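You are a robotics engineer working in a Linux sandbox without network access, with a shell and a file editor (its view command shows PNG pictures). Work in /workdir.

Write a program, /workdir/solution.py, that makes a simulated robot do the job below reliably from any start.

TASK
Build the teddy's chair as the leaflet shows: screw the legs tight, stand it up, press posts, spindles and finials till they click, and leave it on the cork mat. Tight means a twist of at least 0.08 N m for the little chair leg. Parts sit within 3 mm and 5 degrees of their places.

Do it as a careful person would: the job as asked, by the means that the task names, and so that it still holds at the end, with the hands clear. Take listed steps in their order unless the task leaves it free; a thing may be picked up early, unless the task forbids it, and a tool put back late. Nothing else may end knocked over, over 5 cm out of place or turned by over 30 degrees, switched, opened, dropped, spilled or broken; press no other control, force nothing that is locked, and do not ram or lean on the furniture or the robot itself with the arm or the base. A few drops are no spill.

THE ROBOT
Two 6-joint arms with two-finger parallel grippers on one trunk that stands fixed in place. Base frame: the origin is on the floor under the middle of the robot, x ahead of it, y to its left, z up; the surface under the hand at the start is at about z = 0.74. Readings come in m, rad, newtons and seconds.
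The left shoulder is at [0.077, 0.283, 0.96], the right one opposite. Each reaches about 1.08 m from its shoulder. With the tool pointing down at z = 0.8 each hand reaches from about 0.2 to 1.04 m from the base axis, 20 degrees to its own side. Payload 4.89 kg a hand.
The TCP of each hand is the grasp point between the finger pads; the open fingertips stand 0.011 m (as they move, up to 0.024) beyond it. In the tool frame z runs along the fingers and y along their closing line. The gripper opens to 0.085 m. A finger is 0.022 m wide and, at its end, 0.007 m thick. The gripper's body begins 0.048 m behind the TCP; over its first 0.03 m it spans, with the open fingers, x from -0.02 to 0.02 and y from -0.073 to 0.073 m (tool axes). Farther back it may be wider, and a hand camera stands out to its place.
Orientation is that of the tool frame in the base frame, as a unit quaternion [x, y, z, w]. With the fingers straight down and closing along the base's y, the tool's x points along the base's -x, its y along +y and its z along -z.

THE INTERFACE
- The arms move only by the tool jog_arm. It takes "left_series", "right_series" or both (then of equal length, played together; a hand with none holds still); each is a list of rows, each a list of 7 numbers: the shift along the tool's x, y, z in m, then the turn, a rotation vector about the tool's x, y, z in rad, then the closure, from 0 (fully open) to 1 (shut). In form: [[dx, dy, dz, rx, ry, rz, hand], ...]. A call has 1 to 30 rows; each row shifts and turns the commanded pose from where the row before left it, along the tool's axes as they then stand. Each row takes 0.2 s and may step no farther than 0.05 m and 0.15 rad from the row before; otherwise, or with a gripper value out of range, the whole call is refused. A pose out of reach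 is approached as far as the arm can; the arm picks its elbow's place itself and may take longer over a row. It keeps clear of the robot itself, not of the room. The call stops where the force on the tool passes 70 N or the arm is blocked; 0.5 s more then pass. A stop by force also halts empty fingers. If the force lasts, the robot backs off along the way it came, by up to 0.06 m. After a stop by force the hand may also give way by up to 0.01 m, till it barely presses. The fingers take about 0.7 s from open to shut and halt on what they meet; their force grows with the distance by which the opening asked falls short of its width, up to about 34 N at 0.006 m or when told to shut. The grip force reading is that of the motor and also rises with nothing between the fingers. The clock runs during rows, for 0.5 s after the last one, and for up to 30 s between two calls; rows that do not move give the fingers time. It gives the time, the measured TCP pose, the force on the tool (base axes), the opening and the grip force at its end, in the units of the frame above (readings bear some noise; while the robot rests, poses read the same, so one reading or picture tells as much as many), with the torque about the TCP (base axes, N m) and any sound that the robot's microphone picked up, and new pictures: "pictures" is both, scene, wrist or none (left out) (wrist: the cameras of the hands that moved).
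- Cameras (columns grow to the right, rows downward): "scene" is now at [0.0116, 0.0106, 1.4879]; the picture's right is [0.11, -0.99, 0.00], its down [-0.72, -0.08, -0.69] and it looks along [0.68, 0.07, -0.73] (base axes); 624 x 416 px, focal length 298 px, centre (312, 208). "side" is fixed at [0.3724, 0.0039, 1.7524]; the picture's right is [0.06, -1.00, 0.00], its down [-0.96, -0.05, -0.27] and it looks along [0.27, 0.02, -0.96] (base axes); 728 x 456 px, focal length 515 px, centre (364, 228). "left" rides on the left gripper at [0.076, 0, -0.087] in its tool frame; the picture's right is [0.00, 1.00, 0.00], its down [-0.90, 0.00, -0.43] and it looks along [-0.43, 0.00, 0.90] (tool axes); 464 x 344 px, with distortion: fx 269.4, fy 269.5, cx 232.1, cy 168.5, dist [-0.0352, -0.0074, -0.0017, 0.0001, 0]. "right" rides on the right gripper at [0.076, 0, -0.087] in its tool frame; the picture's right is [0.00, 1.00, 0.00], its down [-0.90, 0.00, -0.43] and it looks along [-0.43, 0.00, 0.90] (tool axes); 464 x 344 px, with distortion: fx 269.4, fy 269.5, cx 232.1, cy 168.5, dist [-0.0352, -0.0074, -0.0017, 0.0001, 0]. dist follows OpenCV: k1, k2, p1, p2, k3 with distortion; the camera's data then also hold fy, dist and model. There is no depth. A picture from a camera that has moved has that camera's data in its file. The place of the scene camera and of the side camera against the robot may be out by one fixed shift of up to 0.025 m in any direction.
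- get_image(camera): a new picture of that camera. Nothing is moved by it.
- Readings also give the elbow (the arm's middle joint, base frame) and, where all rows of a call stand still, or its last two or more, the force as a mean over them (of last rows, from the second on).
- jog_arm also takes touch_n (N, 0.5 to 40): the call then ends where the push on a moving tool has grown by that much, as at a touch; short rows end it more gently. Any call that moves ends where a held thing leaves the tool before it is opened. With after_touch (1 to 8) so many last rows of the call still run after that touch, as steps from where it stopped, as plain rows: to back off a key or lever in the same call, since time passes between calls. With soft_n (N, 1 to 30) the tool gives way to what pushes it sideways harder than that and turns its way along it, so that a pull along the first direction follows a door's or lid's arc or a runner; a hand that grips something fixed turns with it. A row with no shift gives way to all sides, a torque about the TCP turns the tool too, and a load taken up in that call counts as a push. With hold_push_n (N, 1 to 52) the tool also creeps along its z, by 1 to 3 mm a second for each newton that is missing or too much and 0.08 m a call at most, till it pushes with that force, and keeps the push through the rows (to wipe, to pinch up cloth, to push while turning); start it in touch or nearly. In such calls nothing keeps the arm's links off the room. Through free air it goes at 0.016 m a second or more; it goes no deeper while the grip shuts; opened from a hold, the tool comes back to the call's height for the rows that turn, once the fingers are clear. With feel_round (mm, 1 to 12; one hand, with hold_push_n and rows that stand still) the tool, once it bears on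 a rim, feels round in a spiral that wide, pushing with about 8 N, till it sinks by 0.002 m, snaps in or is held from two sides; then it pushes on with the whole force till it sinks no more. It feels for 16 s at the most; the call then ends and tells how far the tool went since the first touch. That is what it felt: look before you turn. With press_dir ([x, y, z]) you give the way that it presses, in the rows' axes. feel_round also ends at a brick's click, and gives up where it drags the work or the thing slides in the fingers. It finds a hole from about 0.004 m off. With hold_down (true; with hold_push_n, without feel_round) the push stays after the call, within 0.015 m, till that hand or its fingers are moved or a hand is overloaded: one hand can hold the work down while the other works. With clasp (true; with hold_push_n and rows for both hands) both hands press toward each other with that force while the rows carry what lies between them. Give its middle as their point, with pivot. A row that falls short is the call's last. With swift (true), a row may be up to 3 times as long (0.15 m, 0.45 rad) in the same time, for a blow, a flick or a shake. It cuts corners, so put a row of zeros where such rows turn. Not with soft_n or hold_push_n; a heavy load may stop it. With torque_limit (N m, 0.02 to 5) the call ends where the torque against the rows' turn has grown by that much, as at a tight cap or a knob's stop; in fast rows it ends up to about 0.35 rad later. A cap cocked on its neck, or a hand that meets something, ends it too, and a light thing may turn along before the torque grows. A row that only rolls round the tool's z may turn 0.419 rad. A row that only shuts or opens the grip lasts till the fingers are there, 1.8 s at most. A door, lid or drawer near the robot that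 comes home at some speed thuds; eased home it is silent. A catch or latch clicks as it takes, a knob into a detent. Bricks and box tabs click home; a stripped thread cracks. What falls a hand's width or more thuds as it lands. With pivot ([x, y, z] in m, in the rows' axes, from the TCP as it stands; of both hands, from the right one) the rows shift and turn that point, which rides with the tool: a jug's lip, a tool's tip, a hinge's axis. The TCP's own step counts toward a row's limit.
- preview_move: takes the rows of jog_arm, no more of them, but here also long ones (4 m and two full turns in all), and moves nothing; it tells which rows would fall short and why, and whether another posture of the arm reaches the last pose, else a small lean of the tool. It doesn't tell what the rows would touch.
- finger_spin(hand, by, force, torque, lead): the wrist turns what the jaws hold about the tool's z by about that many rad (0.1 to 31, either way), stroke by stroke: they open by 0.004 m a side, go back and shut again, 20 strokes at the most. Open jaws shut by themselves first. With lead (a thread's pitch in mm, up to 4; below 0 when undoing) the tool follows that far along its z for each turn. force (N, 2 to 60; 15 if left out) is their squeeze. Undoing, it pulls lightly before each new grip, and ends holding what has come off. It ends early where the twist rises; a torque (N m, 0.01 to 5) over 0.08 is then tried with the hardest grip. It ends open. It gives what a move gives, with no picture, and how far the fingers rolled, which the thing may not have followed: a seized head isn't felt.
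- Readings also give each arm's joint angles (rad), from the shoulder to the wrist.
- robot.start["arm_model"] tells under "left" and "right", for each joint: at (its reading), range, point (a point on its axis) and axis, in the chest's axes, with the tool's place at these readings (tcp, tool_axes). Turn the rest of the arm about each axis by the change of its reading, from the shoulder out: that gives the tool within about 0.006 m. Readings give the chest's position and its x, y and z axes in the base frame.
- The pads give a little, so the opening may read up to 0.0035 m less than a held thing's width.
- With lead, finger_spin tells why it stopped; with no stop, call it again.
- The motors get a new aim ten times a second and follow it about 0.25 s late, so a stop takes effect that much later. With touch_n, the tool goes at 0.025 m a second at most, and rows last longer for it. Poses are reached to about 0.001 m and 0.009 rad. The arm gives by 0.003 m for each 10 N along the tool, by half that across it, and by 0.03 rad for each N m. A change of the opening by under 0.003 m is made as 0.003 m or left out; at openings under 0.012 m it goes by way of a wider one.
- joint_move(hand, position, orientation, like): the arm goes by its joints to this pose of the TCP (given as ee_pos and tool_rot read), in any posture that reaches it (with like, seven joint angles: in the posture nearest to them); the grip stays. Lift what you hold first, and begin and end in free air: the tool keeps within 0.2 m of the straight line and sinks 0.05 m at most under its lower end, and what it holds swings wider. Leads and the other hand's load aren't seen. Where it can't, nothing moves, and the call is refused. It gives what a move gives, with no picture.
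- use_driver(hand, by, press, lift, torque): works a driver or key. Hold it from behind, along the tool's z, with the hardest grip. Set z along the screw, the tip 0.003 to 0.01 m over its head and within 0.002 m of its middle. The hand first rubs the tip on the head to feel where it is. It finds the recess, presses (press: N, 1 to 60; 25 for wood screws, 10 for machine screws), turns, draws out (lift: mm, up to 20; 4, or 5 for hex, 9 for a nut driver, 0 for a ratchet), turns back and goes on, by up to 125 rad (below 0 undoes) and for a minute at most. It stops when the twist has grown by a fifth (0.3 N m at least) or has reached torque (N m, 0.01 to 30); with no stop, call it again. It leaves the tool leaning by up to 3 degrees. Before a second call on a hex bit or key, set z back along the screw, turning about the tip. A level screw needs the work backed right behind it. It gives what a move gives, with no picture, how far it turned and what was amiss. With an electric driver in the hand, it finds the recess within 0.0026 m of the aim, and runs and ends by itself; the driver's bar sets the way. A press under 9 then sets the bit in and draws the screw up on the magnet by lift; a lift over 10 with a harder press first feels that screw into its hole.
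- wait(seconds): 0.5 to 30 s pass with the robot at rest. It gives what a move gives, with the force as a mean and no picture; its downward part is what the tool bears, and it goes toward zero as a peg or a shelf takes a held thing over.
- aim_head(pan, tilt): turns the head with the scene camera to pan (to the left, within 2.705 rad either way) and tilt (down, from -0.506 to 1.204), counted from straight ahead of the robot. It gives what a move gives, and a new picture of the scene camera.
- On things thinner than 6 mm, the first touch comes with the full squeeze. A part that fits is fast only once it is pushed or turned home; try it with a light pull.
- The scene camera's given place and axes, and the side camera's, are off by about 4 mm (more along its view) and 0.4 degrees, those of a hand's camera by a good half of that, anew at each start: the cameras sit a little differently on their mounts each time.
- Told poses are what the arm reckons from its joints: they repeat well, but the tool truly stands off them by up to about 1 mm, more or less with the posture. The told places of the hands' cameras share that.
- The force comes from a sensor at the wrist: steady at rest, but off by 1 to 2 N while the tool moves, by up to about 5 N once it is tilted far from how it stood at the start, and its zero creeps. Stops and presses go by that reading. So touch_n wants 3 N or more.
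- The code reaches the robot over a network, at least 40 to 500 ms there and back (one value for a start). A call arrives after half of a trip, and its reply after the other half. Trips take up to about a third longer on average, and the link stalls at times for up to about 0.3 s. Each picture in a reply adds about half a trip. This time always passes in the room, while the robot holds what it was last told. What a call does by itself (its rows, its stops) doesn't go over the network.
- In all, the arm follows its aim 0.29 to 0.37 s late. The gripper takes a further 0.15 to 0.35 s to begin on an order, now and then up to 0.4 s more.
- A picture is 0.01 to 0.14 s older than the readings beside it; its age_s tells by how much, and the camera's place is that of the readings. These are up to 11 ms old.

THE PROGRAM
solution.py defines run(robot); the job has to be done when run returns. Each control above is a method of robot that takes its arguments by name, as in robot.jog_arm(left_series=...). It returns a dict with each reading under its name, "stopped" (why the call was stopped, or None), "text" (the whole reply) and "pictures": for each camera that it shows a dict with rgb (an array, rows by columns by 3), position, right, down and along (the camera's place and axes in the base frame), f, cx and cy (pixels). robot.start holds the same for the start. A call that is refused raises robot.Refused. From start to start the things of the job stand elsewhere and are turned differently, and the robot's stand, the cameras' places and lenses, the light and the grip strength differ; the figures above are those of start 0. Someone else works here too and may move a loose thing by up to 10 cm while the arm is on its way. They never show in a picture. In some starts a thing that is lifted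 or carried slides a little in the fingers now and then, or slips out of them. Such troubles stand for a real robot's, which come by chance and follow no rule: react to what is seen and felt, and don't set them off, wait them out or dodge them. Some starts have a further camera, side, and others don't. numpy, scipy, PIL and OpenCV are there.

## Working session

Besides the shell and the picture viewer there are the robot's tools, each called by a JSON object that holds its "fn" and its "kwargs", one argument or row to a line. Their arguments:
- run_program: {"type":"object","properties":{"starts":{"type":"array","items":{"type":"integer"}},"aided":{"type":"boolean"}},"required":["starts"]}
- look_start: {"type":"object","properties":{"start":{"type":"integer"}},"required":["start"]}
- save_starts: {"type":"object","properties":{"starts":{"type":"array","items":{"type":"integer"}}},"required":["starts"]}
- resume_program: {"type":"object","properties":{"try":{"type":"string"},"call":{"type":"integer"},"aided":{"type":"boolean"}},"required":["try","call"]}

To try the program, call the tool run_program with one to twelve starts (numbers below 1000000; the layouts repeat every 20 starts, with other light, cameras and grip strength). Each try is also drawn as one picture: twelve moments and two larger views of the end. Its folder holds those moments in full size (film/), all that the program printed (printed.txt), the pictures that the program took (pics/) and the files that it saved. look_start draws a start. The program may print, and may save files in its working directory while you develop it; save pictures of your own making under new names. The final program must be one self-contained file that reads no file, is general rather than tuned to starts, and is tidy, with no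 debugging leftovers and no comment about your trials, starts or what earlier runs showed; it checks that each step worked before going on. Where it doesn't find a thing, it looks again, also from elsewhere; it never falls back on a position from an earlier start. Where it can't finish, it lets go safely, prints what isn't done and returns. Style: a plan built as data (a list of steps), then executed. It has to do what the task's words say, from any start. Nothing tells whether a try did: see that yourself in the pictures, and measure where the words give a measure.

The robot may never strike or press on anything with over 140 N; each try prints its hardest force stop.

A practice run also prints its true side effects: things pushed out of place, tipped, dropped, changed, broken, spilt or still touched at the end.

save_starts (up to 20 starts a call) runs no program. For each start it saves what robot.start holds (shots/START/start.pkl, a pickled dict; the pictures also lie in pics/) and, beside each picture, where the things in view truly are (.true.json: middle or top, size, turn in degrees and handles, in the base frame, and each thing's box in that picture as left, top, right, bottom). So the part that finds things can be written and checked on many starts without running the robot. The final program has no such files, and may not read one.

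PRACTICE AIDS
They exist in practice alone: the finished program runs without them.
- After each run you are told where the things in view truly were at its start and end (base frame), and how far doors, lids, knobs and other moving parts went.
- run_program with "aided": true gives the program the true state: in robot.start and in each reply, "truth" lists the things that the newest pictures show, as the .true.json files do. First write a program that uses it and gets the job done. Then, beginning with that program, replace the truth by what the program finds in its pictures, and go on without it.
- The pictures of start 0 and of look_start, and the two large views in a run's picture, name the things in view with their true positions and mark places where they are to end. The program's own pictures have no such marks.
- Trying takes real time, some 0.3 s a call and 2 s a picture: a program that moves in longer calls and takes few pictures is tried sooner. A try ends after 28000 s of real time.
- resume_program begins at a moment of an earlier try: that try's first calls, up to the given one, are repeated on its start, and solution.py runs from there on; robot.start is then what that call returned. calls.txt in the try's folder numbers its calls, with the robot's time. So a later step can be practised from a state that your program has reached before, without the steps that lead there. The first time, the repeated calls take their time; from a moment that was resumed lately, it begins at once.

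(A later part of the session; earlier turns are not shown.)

```bash
cd /workdir && cat dev/p1_vision.py
```

```text
"""Builds the teddy's chair with two arms, guided by the hand cameras and the wrist sensors."""

import itertools
import re
from collections import namedtuple
from functools import cached_property, lru_cache

import cv2
import numpy as np
from scipy.ndimage import gaussian_filter1d, map_coordinates
from scipy.optimize import least_squares
from scipy.spatial.distance import cdist
from scipy.spatial.transform import Rotation, Slerp

MM = 0.001
UP = np.array([0.0, 0.0, 1.0])


class Trouble(Exception):
    """A step did not work."""


def check(condition, complaint):
    if not condition:
        raise Trouble(complaint)


# ---------------------------------------------------------------- geometry

def turn(axis, degrees):
    return Rotation.from_euler(axis, degrees, degrees=True).as_matrix()


def unit(vectors):
    return vectors / np.linalg.norm(vectors, axis=-1, keepdims=True)


def mm(*values):
    return np.array(values, float) * MM


def wrap(degrees, period=360.0):
    return (degrees + period / 2) % period - period / 2


class Frame:
    """A place and a set of axes; calling it takes local points to the outer frame."""

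    def __init__(self, origin=(0.0, 0.0, 0.0), axes=np.eye(3)):
        self.origin = np.array(origin, float)
        self.axes = np.array(axes, float)

    @classmethod
    def level(cls, origin, yaw=0.0):
        return cls(origin, turn("z", yaw))

    def __call__(self, points):
        return np.asarray(points, float) @ self.axes.T + self.origin

    def __matmul__(self, other):
        return Frame(self(other.origin), self.axes @ other.axes)

    def local(self, points):
        return (np.asarray(points, float) - self.origin) @ self.axes

    def inverse(self):
        return Frame(-self.origin @ self.axes, self.axes.T)

    def shifted(self, shift):
        return Frame(self.origin + shift, self.axes)

    def raised(self, height):
        return self.shifted(UP * height)

    def at_height(self, z):
        return self.raised(z - self.origin[2])

    def turned(self, axis, degrees):
        return Frame(self.origin, self.axes @ turn(axis, degrees))

    def backed(self, distance):
        return self.shifted(-distance * self.axes[:, 2])

    def angle_to(self, other):
        return np.degrees(Rotation.from_matrix(self.axes.T @ other.axes).magnitude())

    def distance_to(self, other):
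        return np.linalg.norm(self.origin - other.origin)

    @property
    def yaw(self):
        return np.degrees(np.arctan2(-self.axes[0, 1], self.axes[1, 1]))

    @property
    def tilt(self):
        return np.degrees(np.arccos(np.clip(self.axes[2, 2], -1, 1)))


def pointing_down(yaw=0.0, pitch=0.0):
    """Tool axes with the camera looking toward yaw and the fingers swung that way by pitch."""
    return turn("z", yaw) @ turn("y", 180 - pitch)


# ---------------------------------------------------------------- pictures

CAMERA_PLACE = mm(76, 0, -87)
CAMERA_AXES = np.array([[0, 1, 0], [-0.90254, 0, -0.43061], [-0.43061, 0, 0.90254]]).T
GAZE = turn("y", -19.5) @ UP
RED = np.array([1.0, 0.0, 0.0])
WARM = np.array([1.0, 0.0, -1.0])


def outlook(point, yaw, pitch, distance):
    """The tool's frame from which its camera sees the point at this distance, clear of the fingers."""
    axes = pointing_down(yaw, pitch)
    return Frame(point - axes @ (CAMERA_PLACE + distance * GAZE), axes)


class View:
    """A picture with its camera. A hand camera's view also knows the tool and its opening."""

    def __init__(self, picture, tool=None, mount=None, opening=None):
        self.rgb = np.asarray(picture["rgb"], np.float32)
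        self.focal = np.array([picture["f"], picture.get("fy", picture["f"])])
        self.centre = np.array([picture["cx"], picture["cy"]])
        self.lens = np.array(picture.get("dist", np.zeros(5)), float)
        axes = np.array([picture[key] for key in ("right", "down", "along")], float).T
        self.camera = Frame(picture["position"], Rotation.from_matrix(axes).as_matrix())
        self.tool, self.opening = None, opening
        if tool is not None:
            self.tool = Frame(tool.origin, self.camera.axes @ CAMERA_AXES.T)
            self.camera = self.tool @ mount

    def project(self, points, camera=None):
        local = (camera or self.camera).local(points)
        depth = np.maximum(local[..., 2], 1e-6)
        x, y = np.clip(local[..., 0] / depth, -2, 2), np.clip(local[..., 1] / depth, -2, 2)
        k1, k2, p1, p2, k3 = self.lens
        square = x * x + y * y
        gain = 1 + np.minimum(square, 2) * (k1 + np.minimum(square, 2) * (k2 + k3))
        bent = np.stack([x * gain + 2 * p1 * x * y + p2 * (square + 2 * x * x),
                         y * gain + p1 * (square + 2 * y * y) + 2 * p2 * x * y], axis=-1)
        return self.centre + self.focal * bent

    def colours(self, points):
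        pixels = self.project(points)
        where = [pixels[..., 1], pixels[..., 0]]
        return np.stack([map_coordinates(self.rgb[..., c], where, order=1, mode="nearest")
                         for c in range(3)], axis=-1)

    def shows(self, points, margin=2):
        """Whether the points lie in the picture and are not behind the fingers."""
        pixels = self.project(points)
        size = np.array(self.rgb.shape[1::-1]) - 1
        seen = np.all((pixels >= margin) & (pixels <= size - margin), axis=-1)
        if self.tool is None:
            return seen
        eye = self.tool.local(self.camera.origin)
        ray = self.tool.local(points) - eye
        for face in mm(13, 0, -13):
            share = (face - eye[0]) / np.minimum(ray[..., 0], -1e-6)
            side = np.abs(eye[1] + share * ray[..., 1]) - self.opening / 2
            back = 27 * MM - (eye[2] + share * ray[..., 2])
            seen &= ~((share < 1) & (back > 0) & (side > -2 * MM) & (side < 12 * MM + 0.7 * back))
        return seen

    def rays(self, pixels):
        matrix = np.array([[self.focal[0], 0, self.centre[0]], [0, self.focal[1], self.centre[1]], [0, 0, 1]])
        flat = cv2.undistortPoints(np.array(pixels, float).reshape(-1, 1, 2), matrix, self.lens)[:, 0]
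        return unit(np.c_[flat, np.ones(len(flat))] @ self.camera.axes.T).reshape(*np.shape(pixels)[:-1], 3)

    @cached_property
    def all_rays(self):
        return self.rays(np.stack(np.indices(self.rgb.shape[:2])[::-1], axis=-1))

    @cached_property
    def clear(self):
        """For each pixel, whether it shows the room and not the fingers."""
        return self.shows(self.camera.origin + 0.3 * self.all_rays)

    @cached_property
    def edges(self):
        """For each pixel a complex number: up to 1 at a clear edge, at twice its normal's angle."""
        logs = cv2.GaussianBlur(np.log(self.rgb + 16), (0, 0), 0.8)
        slope = np.gradient(logs, axis=1) + 1j * np.gradient(logs, axis=0)
        field = np.sum(slope ** 2, axis=-1) / (np.sum(np.abs(slope) ** 2, axis=-1) + 0.03 ** 2) * self.clear
        real, imaginary = (cv2.GaussianBlur(part, (0, 0), 0.7) for part in (field.real, field.imag))
        return real + 1j * imaginary

    def read(self, image, pixels):
        """The image's values at these pixels, or at its border where they lie beyond."""
        columns, rows = np.moveaxis(np.clip(np.rint(pixels), 0, np.array(image.shape[1::-1]) - 1).astype(int), -1, 0)
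        return image[rows, columns]

    def pixel_size(self, points):
        return np.linalg.norm(points - self.camera.origin, axis=-1) / self.focal[0]


class Map:
    """A view redrawn from straight above, true to scale in the plane of its centre."""

    def __init__(self, view, centre, half, cell):
        self.cell = cell
        counts = np.round(np.broadcast_to(half, 2) / cell).astype(int)
        x, y = np.mgrid[-counts[0]:counts[0] + 1, -counts[1]:counts[1] + 1] * cell
        self.points = centre + np.stack([x, y, np.zeros_like(x)], axis=-1)
        self.rgb = view.colours(self.points)
        self.seen = view.shows(self.points)


def tints(rgb):
    """Blue and green against red, on a log scale: shade hardly changes them."""
    logs = np.log(rgb + 6.0)
    return logs[..., 2] - logs[..., 0], logs[..., 1] - logs[..., 0]


def match_rectangle(chart, mask, size):
    """The level frame of the rectangle that best covers the mask, and the share it fills."""
    image = np.where(chart.seen, np.where(mask, 1.0, -1.0), 0.0).astype(np.float32)
    reach = int((np.hypot(*size) / 2 + 20 * MM) / chart.cell)
    x, y = np.mgrid[-reach:reach + 1, -reach:reach + 1] * chart.cell
    best = (-np.inf, None)
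    for yaw in np.arange(-90, 90, 3.0):
        cos, sin = np.cos(np.radians(yaw)), np.sin(np.radians(yaw))
        outside = np.maximum(np.abs(x * cos + y * sin) - size[0] / 2,
                             np.abs(y * cos - x * sin) - size[1] / 2)
        inner, rim = outside < 0, (outside >= 0) & (outside < 15 * MM)
        kernel = (inner / inner.sum() - 0.5 * rim / rim.sum()).astype(np.float32)
        score = cv2.filter2D(image, -1, kernel, borderType=cv2.BORDER_CONSTANT)
        peak = np.unravel_index(np.argmax(score), score.shape)
        if score[peak] > best[0]:
            best = (score[peak], Frame.level(chart.points[peak], yaw))
    return best[1], (best[0] + 0.5) / 2


# ---------------------------------------------------------------- shapes

# Points on an outline. The key is the colour mix that drops on the outer side; without a key
# any change of colour counts.
Edges = namedtuple("Edges", "points tangents outward key")


def only(edges, keep):
    return Edges(*(column[keep] for column in edges[:3]), edges.key)


def placed_edges(shape, frame, eye):
    return [Edges(frame(edges.points), edges.tangents @ frame.axes.T, edges.outward @ frame.axes.T, edges.key)
            for edges in shape.edges(frame.local(eye))]


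def box_distance(first, second):
    """The signed distance from a rectangle, given how far points lie beyond two of its sides."""
    return np.hypot(np.maximum(first, 0), np.maximum(second, 0)) + np.minimum(np.maximum(first, second), 0)


class Board:
    """A flat piece. Corners are x, y, radius, anticlockwise; holes and bores are x, y, radius.

    Holes show as dark spots, while the room is seen through bores. Pegs are shapes with frames.
    """

    def __init__(self, corners, bottom, top, holes=(), bores=(), pegs=(), key=None, spacing=4 * MM):
        self.bottom, self.top = bottom, top
        self.centre = UP * (bottom + top) / 2
        self.half = np.r_[corners[:, :2].max(axis=0), (top - bottom) / 2]
        self.rounding = corners[:2, 2]
        self.holes, self.bores, self.pegs, self.key = holes, bores, pegs, key
        middles = corners[:, :2] - np.sign(corners[:, :2]) * corners[:, 2:]
        rim = []
        for k, radius in enumerate(corners[:, 2]):
            start = np.arctan2(*np.sign(corners[k, 1::-1])) - np.pi / 4
            for angle in np.arange(start, start + np.pi / 2, spacing / radius):
                normal = np.array([np.cos(angle), np.sin(angle)])
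                rim.append([*middles[k] + radius * normal, top, *normal, 0])
            normal = np.array([-np.sin(start), np.cos(start)])
            first, last = (middles[n % 4] + corners[n % 4, 2] * normal for n in (k, k + 1))
            for share in np.arange(0, 1, spacing / np.linalg.norm(last - first)):
                rim.append([*first + share * (last - first), top, *normal, 0])
        self.rim, self.normals = np.split(np.array(rim), 2, axis=1)
        self.side = self.rim[self.normals[:, 1] > 1e-6][:, :2].T
        self.side = self.side[:, np.argsort(self.side[0])]

    @staticmethod
    def ring(x, y, radius, z, key):
        angles = np.linspace(0, 2 * np.pi, int(6 * radius / MM), endpoint=False)
        radial = np.c_[np.cos(angles), np.sin(angles), np.zeros(len(angles))]
        return Edges([x, y, z] + radius * radial, np.cross(UP, radial), -radial, key)

    def edges(self, eye):
        points = self.rim.copy()
        points[np.sum((eye - points) * self.normals, axis=1) > 0, 2] = self.bottom
        found = [Edges(points, np.cross(UP, self.normals), self.normals, self.key)]
        found += [self.ring(*hole, self.top, RED) for hole in self.holes]
        for bore in self.bores:
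            upper, lower = (self.ring(*bore, z, None) for z in (self.top, self.bottom))
            found.append(only(upper, np.sum((eye - upper.points) * upper.outward, axis=1) < 0))
            found.append(lower)
        for peg in self.pegs:
            found += placed_edges(*peg, eye)
        return found

    def distance(self, points):
        excess = np.abs(points - self.centre) - self.half
        radius = np.where(points[..., 0] > 0, *self.rounding)
        return box_distance(box_distance(excess[..., 0] + radius, excess[..., 1] + radius) - radius, excess[..., 2])

    def holds(self, points, margin):
        x, y, z = np.moveaxis(points, -1, 0)
        inside = (np.abs(y) < np.interp(x, *self.side, -1, -1) + margin)
        inside &= (z > self.bottom - margin) & (z < self.top + margin)
        for across, along, bore in self.bores:
            inside &= np.hypot(x - across, y - along) > bore - margin
        return inside


class Lathe:
    """A turned piece. The profile lists height and radius from the bottom up."""

    def __init__(self, profile, spacing=2.5 * MM):
        self.heights, self.radii = np.transpose(profile)
        self.bottom, self.top, self.spacing = self.heights[0], self.heights[-1], spacing
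        self.centre = UP * (self.bottom + self.top) / 2
        self.half = np.array([self.radii.max(), self.radii.max(), (self.top - self.bottom) / 2])
        path = np.array([[self.bottom, 0], *profile, [self.top, 0]])
        along = np.r_[0, np.cumsum(np.linalg.norm(np.diff(path, axis=0), axis=1))]
        fine = np.arange(0, along[-1], 0.02 * MM)
        z, r = (gaussian_filter1d(np.interp(fine, along, column), 20) for column in path.T)
        lean = np.arctan2(-np.gradient(r), np.gradient(z))
        effort = (0.7 * fine + 30 * MM * np.r_[0, np.cumsum(np.abs(np.diff(lean)))]) / spacing
        picks = np.searchsorted(effort, np.arange(1, effort[-1] - 1))
        self.path = z[picks], r[picks], lean[picks]

    def edges(self, eye):
        z, r, lean = self.path
        cosine = (r + np.tan(lean) * (z - eye[2])) / np.hypot(*eye[:2])
        k = np.tile(np.flatnonzero(np.abs(cosine) < 1), 2)
        angle = np.arctan2(eye[1], eye[0]) + np.arccos(cosine[k]) * np.repeat([1, -1], len(k) // 2)
        radial = np.c_[np.cos(angle), np.sin(angle), np.zeros(len(k))]
        points = r[k, None] * radial + z[k, None] * UP
        outward = np.cos(lean[k, None]) * radial + np.sin(lean[k, None]) * UP
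        spread = np.unique(np.round(points / self.spacing), axis=0, return_index=True)[1]
        return [only(Edges(points, np.cross(outward, unit(points - eye)), outward, None), spread)]

    def distance(self, points):
        return box_distance(np.hypot(points[..., 0], points[..., 1]) - self.half[0],
                            np.abs(points[..., 2] - self.centre[2]) - self.half[2])

    def holds(self, points, margin):
        radius = np.interp(points[..., 2], self.heights, self.radii + margin, 0, 0)
        return np.hypot(points[..., 0], points[..., 1]) < radius


class Model:
    """Shapes at their frames, and blinds: solids in the base frame that hide what lies behind them."""

    SIGHT = np.r_[mm(*np.arange(-14, 14, 0.7)), mm(*np.arange(14, 240, 3))]

    def __init__(self, members, blinds=(), groups=slice(None)):
        self.members, self.blinds, self.groups = list(members), list(blinds), groups

    @classmethod
    def of(cls, shape, blinds=(), groups=slice(None)):
        return cls([(shape, Frame())], blinds, groups)

    def outline(self, frame, eye):
        """The Edges, in the model's frame, that are seen from eye when it stands at this frame."""
        eye, solids = frame.local(eye), self.members + [(shape, frame.inverse() @ at) for shape, at in self.blinds]
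        return [only(edges, ~self.hidden(edges, eye, solids, own)) for own, member in enumerate(self.members)
                for edges in placed_edges(*member, eye)[self.groups]]

    def hidden(self, edges, eye, solids, own):
        starts, rays = edges.points + 0.4 * MM * edges.outward, unit(eye - edges.points)
        hidden = np.zeros(len(starts), bool)
        for k, (shape, frame) in enumerate(solids):
            behind = k == own and isinstance(shape, Lathe)
            sight = self.SIGHT if behind else self.SIGHT[self.SIGHT > 0]
            near = meets(shape, frame.local(starts), rays @ frame.axes, 2 * MM)
            lines = frame.local(starts[near])[:, None] + sight[:, None] * (rays[near] @ frame.axes)[:, None]
            hidden[near] |= shape.holds(lines, 0.0 if k == own else 0.6 * MM).any(axis=1)
        return hidden


def box_corners(shape, frame, margin=0.0):
    return frame(shape.centre + np.array(list(itertools.product((-1, 1), repeat=3))) * (shape.half + margin))


def meets(shape, starts, rays, margin=0.0):
    """Whether rays from these starts pass through the box round the shape."""
    rays = np.where(np.abs(rays) < 1e-9, 1e-9, rays)
    middle, half = (shape.centre - starts) / rays, (shape.half + margin) / np.abs(rays)
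    return np.maximum((middle - half).max(axis=-1), 0) < (middle + half).min(axis=-1)


def in_sight(solids, points, eye, margin=0.0):
    """Whether none of the solids stands between eye and the points."""
    rays = eye - points
    return ~np.any([meets(shape, frame.local(points), rays @ frame.axes, margin) for shape, frame in solids], axis=0)


def clearance(solids, points, radii=0.0):
    """The least room between balls about the points and the solids, which are shapes with frames."""
    return min((np.min(shape.distance(frame.local(points)) - radii) for shape, frame in solids), default=1.0)


def lift_needed(solids, points, radii):
    """For each row of points, how far balls about them must rise to pass over the solids."""
    lifts = []
    for shape, frame in solids:
        heights = box_corners(shape, frame)[:, 2]
        levels = [heights.mean()] if frame.tilt < 5 else np.linspace(heights.min(), heights.max(), 5)
        beside = np.min([shape.distance(frame.local(points * [1, 1, 0] + UP * level)) for level in levels], axis=0)
        lifts.append(np.where(beside < radii, heights.max() + radii - points[..., 2], -np.inf))
    return np.max(lifts, axis=(0, 2))


# ---------------------------------------------------------------- finding shapes in pictures

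Fit = namedtuple("Fit", "frame share shares")
SHIFT = (0, 1)
LEVEL = (0, 1, 5)
FLOATING = (0, 1, 2, 5)


def grid(*spans, step):
    """All shifts up to the given spans along x, y and z."""
    lines = [np.arange(-int(span / step), int(span / step) + 1) * step for span in spans]
    return np.stack(np.meshgrid(*lines), axis=-1).reshape(-1, 3)


def rate_outline(views, model, frame, shifts):
    """For each shift of the frame, how well the outline runs along edges of the views: 0 to 1."""
    total = 0.0
    for view in views:
        edges = model.outline(frame, view.camera.origin)
        points = frame(np.concatenate([e.points for e in edges]))
        tangents = np.concatenate([e.tangents for e in edges]) @ frame.axes.T
        run = (view.project(points + MM * tangents) - view.project(points)) @ [1, 1j]
        wanted = np.exp(-2j * np.angle(run)) / max(len(run), 1)
        total -= np.concatenate([(view.read(view.edges, view.project(points + batch[:, None])) @ wanted).real
                                 for batch in np.array_split(shifts, 1 + len(shifts) // 50)])
    return total / len(views)


def search_outline(views, model, frames, shifts):
    """The best of the frames with the best of the shifts, and its rating."""
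    ratings = np.array([rate_outline(views, model, frame, shifts) for frame in frames])
    k, n = np.unravel_index(np.argmax(ratings), ratings.shape)
    return frames[k].shifted(shifts[n]), ratings[k, n]


def find_level(views, model, guess, span, turning, free=LEVEL):
    """Fits a thing that stands level within span and turning (degrees) of the guess."""
    frames = [guess @ Frame.level((0, 0, 0), yaw) for yaw in np.arange(-(turning // 2), turning // 2 + 1) * 2]
    frame, _ = search_outline(views, model, frames, grid(span, span, 0, step=max(1.5 * MM, span / 40)))
    return fit_outline(views, model, frame, free if turning else SHIFT, reaches=(3, 2, 1.2))


def measure_edges(view, frame, edges, reach):
    """For each edge point: its place, the way across it, and the offset and strength found."""
    points = frame(edges.points)
    across = unit(np.cross(points - view.camera.origin, edges.tangents @ frame.axes.T))
    across *= np.sign(np.sum(across * (edges.outward @ frame.axes.T), axis=1))[:, None]
    pixel = view.pixel_size(points)
    count = int(np.ceil(3 * reach / view.pixel_size(frame.origin))) + 2
    step = (reach / (count - 2))
    line = points[:, None] + np.arange(-count - 4, count + 5)[:, None] * step * across[:, None]
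    slope = -gaussian_filter1d(view.colours(line), 1.5, axis=1, order=1)[:, 4:-4]
    slope = np.linalg.norm(slope, axis=-1) if edges.key is None else slope @ edges.key
    peak = 1 + np.argmax(slope[:, 1:-1], axis=1)
    low, mid, high = (slope[np.arange(len(peak)), peak + k] for k in (-1, 0, 1))
    bend = np.minimum(low - 2 * mid + high, -1e-6)
    offset = (peak - count + np.clip((low - high) / (2 * bend), -1, 1)) * step
    strength = np.where((mid >= low) & (mid >= high), mid * pixel / step, 0)
    seen = view.shows(line[:, count + 4 + np.array([-4, 0, 4])]).all(axis=1)
    return points, across, offset, strength, pixel, seen


def fit_outline(views, model, frame, free=LEVEL, reaches=(4, 2, 1.2), faint=3.0):
    """Moves frame along and about the free axes (0-2, 3-5) until the model lies on edges."""
    free = list(free)
    for reach in mm(*reaches):
        found = [(k, measure_edges(view, frame, edges, reach)) for view in views
                 for k, edges in enumerate(model.outline(frame, view.camera.origin))]
        group = np.concatenate([np.full(len(m[0]), k) for k, m in found])
        points, across, offset, strength, pixel, seen = (
            np.concatenate(column) for column in zip(*(m for _, m in found)))
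        usable = seen & (strength > faint)
        motion = np.c_[across, np.cross(points - frame.origin, across)]
        motion = np.c_[motion[:, :3] @ frame.axes, motion[:, 3:] @ frame.axes][:, free]
        swell = np.eye(found[-1][0] + 1)[group]
        design, wanted = np.c_[motion, swell] / pixel[:, None], offset / pixel
        prior = np.diag([1 / (10 * MM) if axis < 3 else 1 / 0.1 for axis in free]
                        + [1 / (0.15 * MM)] * swell.shape[1])
        change = np.zeros(design.shape[1])
        for width in np.geomspace(max(reach / np.median(pixel), 0.6), 0.4, 8):
            weight = usable / (1 + ((wanted - design @ change) / width) ** 2) ** 2
            normal = design.T @ (design * weight[:, None]) + prior ** 2
            change = np.linalg.solve(normal, design.T @ (weight * wanted))
        twist = np.zeros(6)
        twist[free] = change[:len(free)]
        frame = frame @ Frame(twist[:3], Rotation.from_rotvec(twist[3:]).as_matrix())
    good = usable & (np.abs(wanted - design @ change) < 0.8)
    shares = (good @ swell) / np.maximum(seen @ swell, 0.5 * swell.sum(axis=0) + 0.1)
    return Fit(frame, good.sum() / max(seen.sum(), 0.3 * len(seen), 1), shares)
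```

```bash
cd /workdir && cat dev/p8_job.py; cat dev/rs.sh; cat dev/build.sh; cat dev/ed.py
```

```text
# ---------------------------------------------------------------- moving the whole chair

ELBOW_UP = [0.0, 0.0, 0.0, 1.8, 1.8, 1.57, 0.0]
HAND_LEVEL = [0.0, 0.0, 0.0, 2.0, 0.4, -1.57, 1.57]
LEVEL_STATION = np.array([0.55, 0.35, PARKING_HEIGHT])
SEAT_EDGE = mm(45, 0, -9)


class Job(Fitter):
    """Moves and turns the chair, looks it over, and puts things right after trouble."""

    def draw_near(self):
        """Brings the seat nearer where the left arm could not work at all of its holes."""
        arm, place = self.left, self.seat
        far = min(self.parts[:4], key=lambda leg: arm.spare_reach(place(leg.home.origin)))
        hover = place @ far.home @ LEG.grip.raised(LEG.lead + 25 * MM)
        shift = arm.within_reach(hover, 12 * MM).origin - hover.origin
        if np.linalg.norm(shift) < 3 * MM:
            return
        check(self.take_by_leg(arm, self.parts[0], 40), "the hand did not get a good hold of a leg")
        self.carry_chair(arm, self.seat.shifted(shift), 8 * MM)
        self.release_chair(arm)

    def lift_by_leg(self, hanging):
        """The right hand takes the upturned chair by a front leg and brings it to this frame."""
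        arm, options = self.right, []
        for leg, side, change in itertools.product(self.parts[0:3:2], (90, -90), (0, -360)):
            yaw = np.degrees(np.arctan2(*leg.home.origin[1::-1])) + side
            change += (hanging.yaw - self.seat.yaw) % 360
            grip = Frame(leg.home(LEG.grip.origin), pointing_down(yaw))
            start, end = (arm.posture(seat @ grip) for seat in (self.seat, hanging))
            twists = start.twist, start.twist + change + wrap(end.twist - start.twist - change)
            options.append((np.abs(twists).max() + 180 * (min(start.spare, end.spare) < 10 * MM), leg, yaw, change))
        _, leg, yaw, change = min(options, key=lambda option: option[0])
        log("hang", yaw, change)
        check(self.take_by_leg(arm, leg, yaw), "the hand did not get a good hold of a leg")
        self.left.swing_to(Frame(LEVEL_STATION, pointing_down(-20, 90) @ turn("z", 90)), HAND_LEVEL)
        self.lift_chair(arm, 30 * MM)
        start = self.seat.at_height(hanging.origin[2])
        arm.move(*[Frame.level(start.origin + share * (hanging.origin - start.origin), start.yaw + share * change)
                   @ arm.held.inverse() for share in np.linspace(0, 1, 7)], pace=0.025)

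    def stand_up(self):
        """The right hand lifts the chair by a leg; the left takes the seat's edge and turns it over."""
        left, right = self.left, self.right
        if not self.standing:
            self.find_place()
            chair, hanging = self.place, self.place.at_height(0.88)
            self.lift_by_leg(hanging)
            edge = Frame(hanging(SEAT_EDGE), pointing_down(chair.yaw - 180, 90) @ turn("z", 90))
            left.aim_opening(60 * MM)
            left.move(edge.backed(0.1).at_height(PARKING_HEIGHT), edge.backed(0.1))
            check(not right.is_empty, "the right hand lost the chair")
            left.move(edge, pace=0.02)
            check(abs(left.grip(0) - SEAT_THICKNESS) < 2.5 * MM, "the left hand did not get hold of the seat")
            log("grip", left.opening, left.reading("force"), right.reading("force")); truth()
            left.has_chair, left.held, right.has_chair = True, edge.inverse() @ hanging @ OTHER_FACE, False
            right.grip(45 * MM)
            right.back_off(80 * MM)
            self.park(right)
            left.move(edge.at_height(0.93), pace=0.02)
            left.play([left.row(spin=(0, 0, np.pi / 20))] * 20)
            log("rolled", left.opening); truth()
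            above = (chair @ left.held.inverse()).raised(10 * MM)
            left.move(above, pace=0.02)
            left.settle(above, tolerance=MM)
            self.standing = True
            self.lower_chair(left, chair)
            self.release_chair(left)
            self.swing_upright(left)
        self.find_seat(right)

    def swing_upright(self, arm):
        """Brings the level hand back to its usual posture."""
        rolled = 90 * np.sign(arm.tool.axes[2, 1] * (pointing_down(0, 90) @ turn("z", 90))[2, 1])
        arm.move(arm.tool.at_height(max(PARKING_HEIGHT, self.skyline() + 0.1)),
                 Frame(LEVEL_STATION, pointing_down(-20, 90) @ turn("z", rolled)))
        arm.swing_to(Frame([0.5, 0.5, PARKING_HEIGHT], pointing_down()), ELBOW_UP)

    def inspect(self):
        """Sees that the chair stands well within the mat's edges, and takes the hands clear."""
        self.follow_seat(self.left, self.view_seat(self.left))
        self.find_place()
        if self.border(self.seat)[0] < 8 * MM:
            self.put_chair_back()
            self.follow_seat(self.left, self.view_seat(self.left))
        self.park(self.left)
        self.park(self.right)
        truth()
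        check(self.border(self.seat)[0] > 0, "the chair does not stand on the mat")

    def recover(self):
        """Takes stock after trouble and gets the hands clear; a chair held at rest stays held."""
        for arm in sorted(self.arms.values(), key=lambda arm: bool(arm.load or arm.has_chair)):
            arm.rest()
            arm.misses += 1
            if arm.load and arm.is_empty:
                arm.load.stray, arm.load.lost, arm.load = self.frame_of(arm.load), True, None
            if arm.has_chair:
                chair = arm.tool @ arm.held
                if self.standing and not (arm.is_empty or arm.is_flipped) and chair.distance_to(self.seat) < 8 * MM:
                    continue
                self.seat = Frame.level(chair.origin, chair.yaw).at_height(self.seat.origin[2])
                if not arm.is_empty:
                    arm.lower_to(TABLE, pace=3 * MM)
                arm.has_chair = False
            self.withdraw(arm)

    def withdraw(self, arm):
        if not arm.load and arm.closure > 0.99:
            arm.grip(arm.opening + 14 * MM)
        if arm.is_flipped:
            arm.back_off(90 * MM)
            self.swing_upright(arm)
        elif not arm.load and arm.tool.tilt < 170:
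            arm.back_off(70 * MM)
        if self.seat and self.clear_height(arm) > arm.tool.origin[2]:
            arm.move(arm.tool.raised(20 * MM), arm.within_reach(arm.tool.at_height(self.clear_height(arm))), pace=0.015)

    def stand_down(self):
        """Puts down whatever the hands have, and takes them clear."""
        for arm in self.arms.values():
            if arm.load:
                self.lay_aside(arm)
        if self.chair_holder():
            self.put_chair_back()
        for arm in self.arms.values():
            self.park(arm)


# ---------------------------------------------------------------- the plan

Step = namedtuple("Step", "name action arguments")
ATTEMPTS = 15


def make_plan(job):
    ways = {LEG: ("screw in", job.screw_in), ARMREST: ("put on", job.thread_on), RAIL: ("put on", job.lay_on)}
    fitting = []
    for number, part in enumerate(job.parts, 1):
        verb, action = ways.get(part.kind, ("press in", job.press_in))
        fitting.append(Step(f"{verb} part {number} ({part.kind.name})", action, (part,)))
    return [
        Step("find the mat and the trays", job.survey, ()),
        Step("set up the right camera", job.calibrate, ("right",)),
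        Step("find the right tray", job.find_tray, ("right",)),
        Step("set up the left camera", job.calibrate, ("left",)),
        Step("find the left tray", job.find_tray, ("left",)),
        fitting[0],
        Step("bring the seat within reach", job.draw_near, ()),
        *fitting[1:4],
        Step("stand the chair up", job.stand_up, ()),
        *fitting[4:],
        Step("look the chair over", job.inspect, ()),
    ]


def carry_out(job, step, troubled=False):
    """Tries the step until it has worked; tells whether it did."""
    for arm in job.arms.values():
        arm.dead_ends = []
    for _ in range(ATTEMPTS):
        try:
            if troubled:
                job.recover()
            step.action(*step.arguments)
            return True
        except Trouble as trouble:
            troubled = True
            print(f"{step.name}: {trouble}")
            log("TROUBLE"); truth(wide=True)
    return False


def run(robot):
    job = Job(robot)
    plan = make_plan(job)
    for index, step in enumerate(plan):
        if not carry_out(job, step):
            carry_out(job, Step("let go", job.stand_down, ()), troubled=True)
            print("Not done:", "; ".join(step.name for step in plan[index:]))
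            return
    print("The chair is built and stands on the mat.")
#!/bin/bash
# rs.sh run view index last : builds a resume from the state saved with a view
cd /workdir
python3 - "$@" <<'P'
import sys,pickle
r,n,i,last=sys.argv[1],*map(int,sys.argv[2:5])
d=pickle.load(open(f'runs/{r}/v{n:04d}.pkl','rb'))
open('tmp/state.txt','w').write(repr((n,i,d['state'])))
open('tmp/t.py','w').write(f'DEV["last"]={last}\n')
P
bash dev/build.sh tmp/state.txt tmp/t.py
#!/bin/bash
# build.sh [statefile] [tail.py]
cd /workdir
{ cat dev/p[0-9]*.py dev/devtools.py; if [ -n "$1" ]; then echo "STATE = $(cat $1)"; else echo "STATE = None"; fi; [ -n "$2" ] && cat $2; } > solution.py
python3 -m py_compile solution.py && echo built
def sub(path, old, new, count=1):
    s=open(path).read(); assert s.count(old)>=1, (path, old[:60]); open(path,'w').write(s.replace(old,new,count))
def between(path, start, end, new):
    s=open(path).read(); a=s.index(start); b=s.index(end,a) if end else len(s); open(path,'w').write(s[:a]+new+s[b:])
```

```bash
cd /workdir && cp -r dev dev_bak_053 && cat dev/p2_arm.py
```

```text
# ---------------------------------------------------------------- arms

FULL_OPENING = 85 * MM
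FINGER_REACH = 24 * MM
ARM_LENGTH = 0.817
WRIST_ASIDE, WRIST_BEHIND, WRIST_ABOVE = 0.127, 0.1, 0.242
ROLL_RANGE = 168
GIVE = 0.3 * MM
SINKING_PACE = 22 * MM

# Twist is the last joint's turn from its middle in degrees, spare how much farther the arm could
# stretch, and joints are the middles of the wrist's housings.
Posture = namedtuple("Posture", "twist spare joints")


# Cuts across the fingers: the way back from their tips, half the thickness, half the width when
# shut and when open, and the radius of the balls that are set there.
HAND_CUTS = mm((0, 11, 7, 49, 1), (9, 9, 8, 50, 4), (18, 9, 10, 52, 4), (28, 9, 10, 52, 4), (38, 16, 13, 55, 4),
               (46, 16, 27, 69, 4), (56, 16, 35, 70, 4), (68, 16, 46, 70, 4), (82, 16, 58, 70, 4), (94, 16, 60, 70, 4),
               (106, 16, 44, 68, 4))


@lru_cache
def hand_balls(opening):
    """Middles and radii of balls that cover the hand at this opening, in the tool's frame."""
    balls = [mm(0, 0, -z, 41) for z in (105, 130, 155, 185)] + [mm(45, 0, -105, 20), mm(76, 0, -95, 27)]
    balls += [mm(-41, y, -z, 17) for y in (-9, 9) for z in (94, 114)]
    for back, thick, shut, spread, radius in HAND_CUTS:
        wide = shut + (spread - shut) * opening / FULL_OPENING
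        sides = [np.linspace(-half, half, int(half / (5.5 * MM)) + 2) for half in (thick, wide)]
        balls += [[x, y, FINGER_REACH - back, radius] for x, y in itertools.product(*sides)]
    return np.array(balls)[:, :3], np.array(balls)[:, 3]


def hand_fits(solids, tool, opening):
    points, radii = hand_balls(opening)
    return all(clearance([solid], tool(points), radii) >= 0 for solid in solids)


def gap_between(tool, opening, other_tool, other_opening):
    """The room between two hands."""
    (points, radii), (others, other_radii) = hand_balls(opening), hand_balls(other_opening)
    return np.min(cdist(tool(points), other_tool(others)) - radii[:, None] - other_radii)


class Body:
    """The robot, with the newest readings and the clicks heard so far."""

    def __init__(self, robot):
        self.robot = robot
        self.readings = robot.start
        self.clicks = 0

    def do(self, control, **arguments):
        try:
            reply = getattr(self.robot, control)(**arguments)
        except self.robot.Refused as refusal:
            raise Trouble(f"{control} was refused: {refusal}") from refusal
        if "time_s" in reply:
            self.readings = reply
        self.clicks += len(re.findall(r"heard:.*(?:snap|click)", reply["text"]))
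        return reply


class Arm:
    """One arm. While it carries a part or has the chair, held is that thing's frame in the tool's.

    Misses counts what has gone wrong since it took its load, and dead ends are poses it was kept from.
    """

    def __init__(self, body, side):
        self.body, self.side = body, side
        self.sign = 1 if side == "left" else -1
        self.closure = float(np.clip(1 - self.opening / FULL_OPENING, 0, 1))
        self.mount = Frame(CAMERA_PLACE, CAMERA_AXES)
        self.base = np.array([0.06, self.sign * 0.42, 0.96])
        self.load, self.held, self.has_chair = None, None, False
        self.misses, self.dead_ends = 0, []

    def reading(self, name):
        return np.array(self.body.readings[f"{self.side}_{name}"], float)

    @property
    def tool(self):
        return Frame(self.reading("ee_pos"), Rotation.from_quat(self.reading("tool_rot")).as_matrix())

    @property
    def opening(self):
        return float(self.reading("gripper_width"))

    @property
    def roll(self):
        """How far the last joint stands from its middle, as a turn about the tool's z."""
        return -self.sign * self.reading("joint angles")[6]

    @property
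    def is_flipped(self):
        """Whether the wrist is folded the other way, as it is for the level hand."""
        return self.reading("joint angles")[5] < 0

    def bearing(self, point):
        """The tool's yaw over this point with the last joint in its middle."""
        x, y, _ = np.moveaxis(point - self.base, -1, 0)
        offset = np.arcsin(WRIST_ASIDE / np.maximum(np.hypot(x, y), WRIST_ASIDE))
        return np.degrees(np.arctan2(y, x) + self.sign * offset)

    def posture(self, frame):
        """How the arm stands, elbow up, with the tool at this frame. The origin may be many points."""
        wrist = frame.backed(WRIST_ABOVE).origin
        heading = np.radians(self.bearing(wrist))
        side = np.stack([-np.sin(heading), np.cos(heading), 0 * heading], axis=-1)
        spoke = unit(np.cross(frame.axes[:, 2], side))
        knuckle = wrist - WRIST_BEHIND * spoke
        forearm = knuckle + self.sign * WRIST_ASIDE * side
        x, y, _ = np.moveaxis(-spoke @ frame.axes, -1, 0)
        return Posture(np.degrees(np.arctan2(y, x)), ARM_LENGTH - np.linalg.norm(forearm - self.base, axis=-1),
                       (wrist, knuckle, forearm))

    def spare_reach(self, points):
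        """How much farther the arm could stretch with the tool pointing down at these points."""
        return self.posture(Frame(points, pointing_down())).spare

    def reaches(self, frame, twist=ROLL_RANGE):
        """Whether the arm gets there, leaving out poses like those at which it was held up before."""
        posture = self.posture(frame)
        return (abs(posture.twist) < twist and posture.spare > 8 * MM
                and not any(end.at_height(frame.origin[2]).distance_to(frame) < 25 * MM and end.angle_to(frame) < 25
                            for end in self.dead_ends))

    def crossing(self, point):
        """How far the point lies beyond the middle, on the other arm's side."""
        return max(0.0, -self.sign * point[1] - 50 * MM)

    def within_reach(self, frame, spare=8 * MM):
        """The frame, drawn toward the arm's base as far as needed."""
        inward = unit((self.base - frame.origin) * [1, 1, 0])
        while self.posture(frame).spare < spare:
            frame = frame.shifted(inward * 2 * MM)
        return frame

    def balls(self, frame, opening):
        """Middles and radii of balls that cover the hand and the forearm with the tool at this frame."""
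        points, radii = hand_balls(opening)
        wrist, knuckle, forearm = self.posture(frame).joints
        way = forearm - self.base
        bend = np.sqrt(max(0, ARM_LENGTH ** 2 - way @ way)) / 2
        elbow = self.base + way / 2 + bend * unit(np.cross(way, np.cross(UP, way)))
        joints = np.r_[np.linspace(wrist, knuckle, 3), np.linspace(knuckle, forearm, 3), np.linspace(forearm, elbow, 9)]
        return np.r_[frame(points), joints], np.r_[radii, [60 * MM] * len(joints)]

    def room(self, solids, frame, opening, shifts=np.zeros((1, 3))):
        """The least room that the solids leave the hand and the forearm at this frame, so shifted."""
        points, radii = self.balls(frame, opening)
        return clearance(solids, points + shifts[:, None], radii)

    def row(self, shift=(0, 0, 0), spin=(0, 0, 0)):
        return [*map(float, shift), *map(float, spin), self.closure]

    def rows(self, start, end, pace=0.045, swing=0.14):
        shift = end.origin - start.origin
        spin = Rotation.from_matrix(start.axes.T @ end.axes).as_rotvec()
        needs = 1, np.linalg.norm(shift) / pace, -shift[2] / SINKING_PACE, np.linalg.norm(spin) / swing
        count = int(np.ceil(max(needs)))
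        step = Rotation.from_rotvec(spin / count).as_matrix()
        rows, axes = [], start.axes
        for _ in range(count):
            rows.append(self.row(shift @ axes / count, spin / count))
            axes = axes @ step
        return rows

    def rolling(self, angle, pace=0.41):
        count = int(np.ceil(abs(angle) / pace))
        return [self.row(spin=(0, 0, angle / count)) for _ in range(count)]

    def play(self, rows, **options):
        for first in range(0, len(rows), 30):
            reply = self.body.do("jog_arm", **{f"{self.side}_series": rows[first:first + 30]}, **options)
            if reply["stopped"]:
                break
        check("left the tool" not in reply["text"], f"the {self.side} hand lost what it held")
        return reply

    def move(self, *targets, pace=0.045, swing=0.14):
        """Through free air by way of the targets; the last must be reached."""
        rows, start, free = [], self.tool, self.reading("force")
        for target in targets:
            rows += self.rows(start, target, pace, swing)
            start = target
        for _ in range(3):
            stop = self.play(rows)["stopped"]
            if stop:
                break
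            if not self.is_at(start):
                self.play([self.row()] * 3)
            if self.is_at(start):
                return
            if np.linalg.norm(self.reading("force") - free) > 12:
                stop = "it bears on something"
                break
            rows = self.rows(self.tool, start, pace, swing)
        self.dead_ends.append(start)
        raise Trouble(f"the {self.side} arm does not get to {start.origin.round(3)}: {stop or 'out of reach'}")

    def rest(self):
        self.body.do("wait", seconds=1.0)

    def is_at(self, target):
        return self.tool.distance_to(target) < 4 * MM and self.tool.angle_to(target) < 1.5

    def yaws(self, *frames):
        """The tool's yaws at these frames, counted the way that the last joint can turn."""
        return [self.bearing(frame.origin) + self.posture(frame).twist for frame in frames]

    def route(self, target, bow):
        """Frames about 20 mm apart on a way to the target that is bowed away from the robot."""
        tool = self.tool
        way, yaws = target.origin - tool.origin, self.yaws(tool, target)
        turns = Slerp([0, 0.5, 1], Rotation.from_matrix([tool.axes, pointing_down(np.mean(yaws)), target.axes]))
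        count = 3 + int(max((np.hypot(*way[:2]) + abs(bow)) / (20 * MM), np.ptp(yaws) / 20))
        return [Frame(tool.origin + share * way + [bow * np.sin(np.pi * share), 0, 0], turns(share).as_matrix())
                for share in np.linspace(0, 1, count)]

    def travel(self, target, height):
        """Up to height, across and down to target, turning the wrist the way its joint allows."""
        tool = self.tool
        start, end = (f if f.origin[2] > height - MM else self.within_reach(f.at_height(height))
                      for f in (tool, target))
        yaws = self.yaws(start, end)
        middle = Frame((start.origin + end.origin) / 2, pointing_down(np.mean(yaws)))
        stops = [start, *([middle] if abs(yaws[1] - yaws[0]) > 130 else []), end]
        self.move(*[b for a, b in zip([tool] + stops, stops)
                    if min(a.distance_to(b), b.distance_to(target)) > MM or b is middle], target)

    def settle(self, target, point=(0, 0, 0), tolerance=0.6 * MM, tries=5):
        """Creeps on until the given point of the tool stands over its target."""
        for _ in range(tries):
            tool = self.tool
            miss = target(point) - tool(point)
            lean = Rotation.from_matrix(tool.axes.T @ target.axes).as_rotvec()
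            lean[np.degrees(np.abs(lean)) < 0.45] = 0
            trace("settle", miss / MM, np.degrees(lean))
            if np.hypot(*miss[:2]) < tolerance and abs(miss[2]) < MM and not lean.any():
                return
            axes = tool.axes @ Rotation.from_rotvec(0.7 * lean).as_matrix()
            self.play(self.rows(tool, Frame(tool(point) + 0.7 * miss - axes @ point, axes)))

    def slide(self, shift, pace, **options):
        """A straight shift of the commanded pose, in base axes."""
        tool = self.tool
        return self.play(self.rows(tool, tool.shifted(shift), pace), **options)

    def creep_to(self, target, touch=5, pace=4 * MM):
        """Slowly to the target; tells whether it touched something on the way."""
        return bool(self.play(self.rows(self.tool, target, pace), touch_n=touch)["stopped"])

    def back_off(self, distance):
        self.slide(-distance * self.tool.axes[:, 2], 20 * MM)

    def lower_to(self, z, touch=4, pace=1.5 * MM):
        """Straight down to this height; tells whether it touched something on the way."""
        return bool(self.slide(UP * (z - self.tool.origin[2]), pace, touch_n=touch)["stopped"])

    def upward_force(self, shift=0.0):
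        """The mean upward force on the tool at rest, after a small step along the tool."""
        self.play([self.row((0, 0, shift))] + [self.row()] * 3)
        return self.reading("mean force")[2]

    def push(self, force):
        self.play([self.row()] * 6, hold_push_n=force)

    def ease_off(self, free):
        """Rises until the upward force is back near what it was in free air."""
        for _ in range(4):
            load = self.reading("force")[2] - free
            if load < 3:
                break
            self.slide(UP * load * GIVE, 3 * MM)

    def aim_opening(self, opening):
        """Sets the opening that the next rows ask for."""
        self.closure = float(np.clip(1 - opening / FULL_OPENING, 0, 1))

    def grip(self, opening):
        self.aim_opening(opening)
        self.play([self.row()])
        return self.opening

    def take_hold(self, part, frame, grip):
        """Notes how the part, which stood at frame, sits now that the fingers have centred it."""
        held = grip.inverse()
        held.origin[::2] = self.tool.local(frame.origin)[::2]
        self.load, self.held = part, part.kind.likest(held, part.kind.grip.inverse())
        part.hand, part.lost, self.misses = self.side, False, 0

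    @property
    def is_empty(self):
        return self.opening < 3 * MM

    def holds_properly(self):
        return self.misses < 2 and self.load.kind.is_usual(self.held.inverse())

    def swing_to(self, target, like):
        """By the joints to target, in the posture nearest to the given angles."""
        reply = self.body.do("joint_move", hand=self.side, position=target.origin.tolist(), like=like,
                             orientation=Rotation.from_matrix(target.axes).as_quat().tolist())
        check(not reply["stopped"], f"the {self.side} arm met something: {reply['stopped']}")

    def look(self):
        reply = self.play([self.row()], pictures="wrist")
        return View(reply["pictures"][self.side], self.tool, self.mount, self.opening)
```

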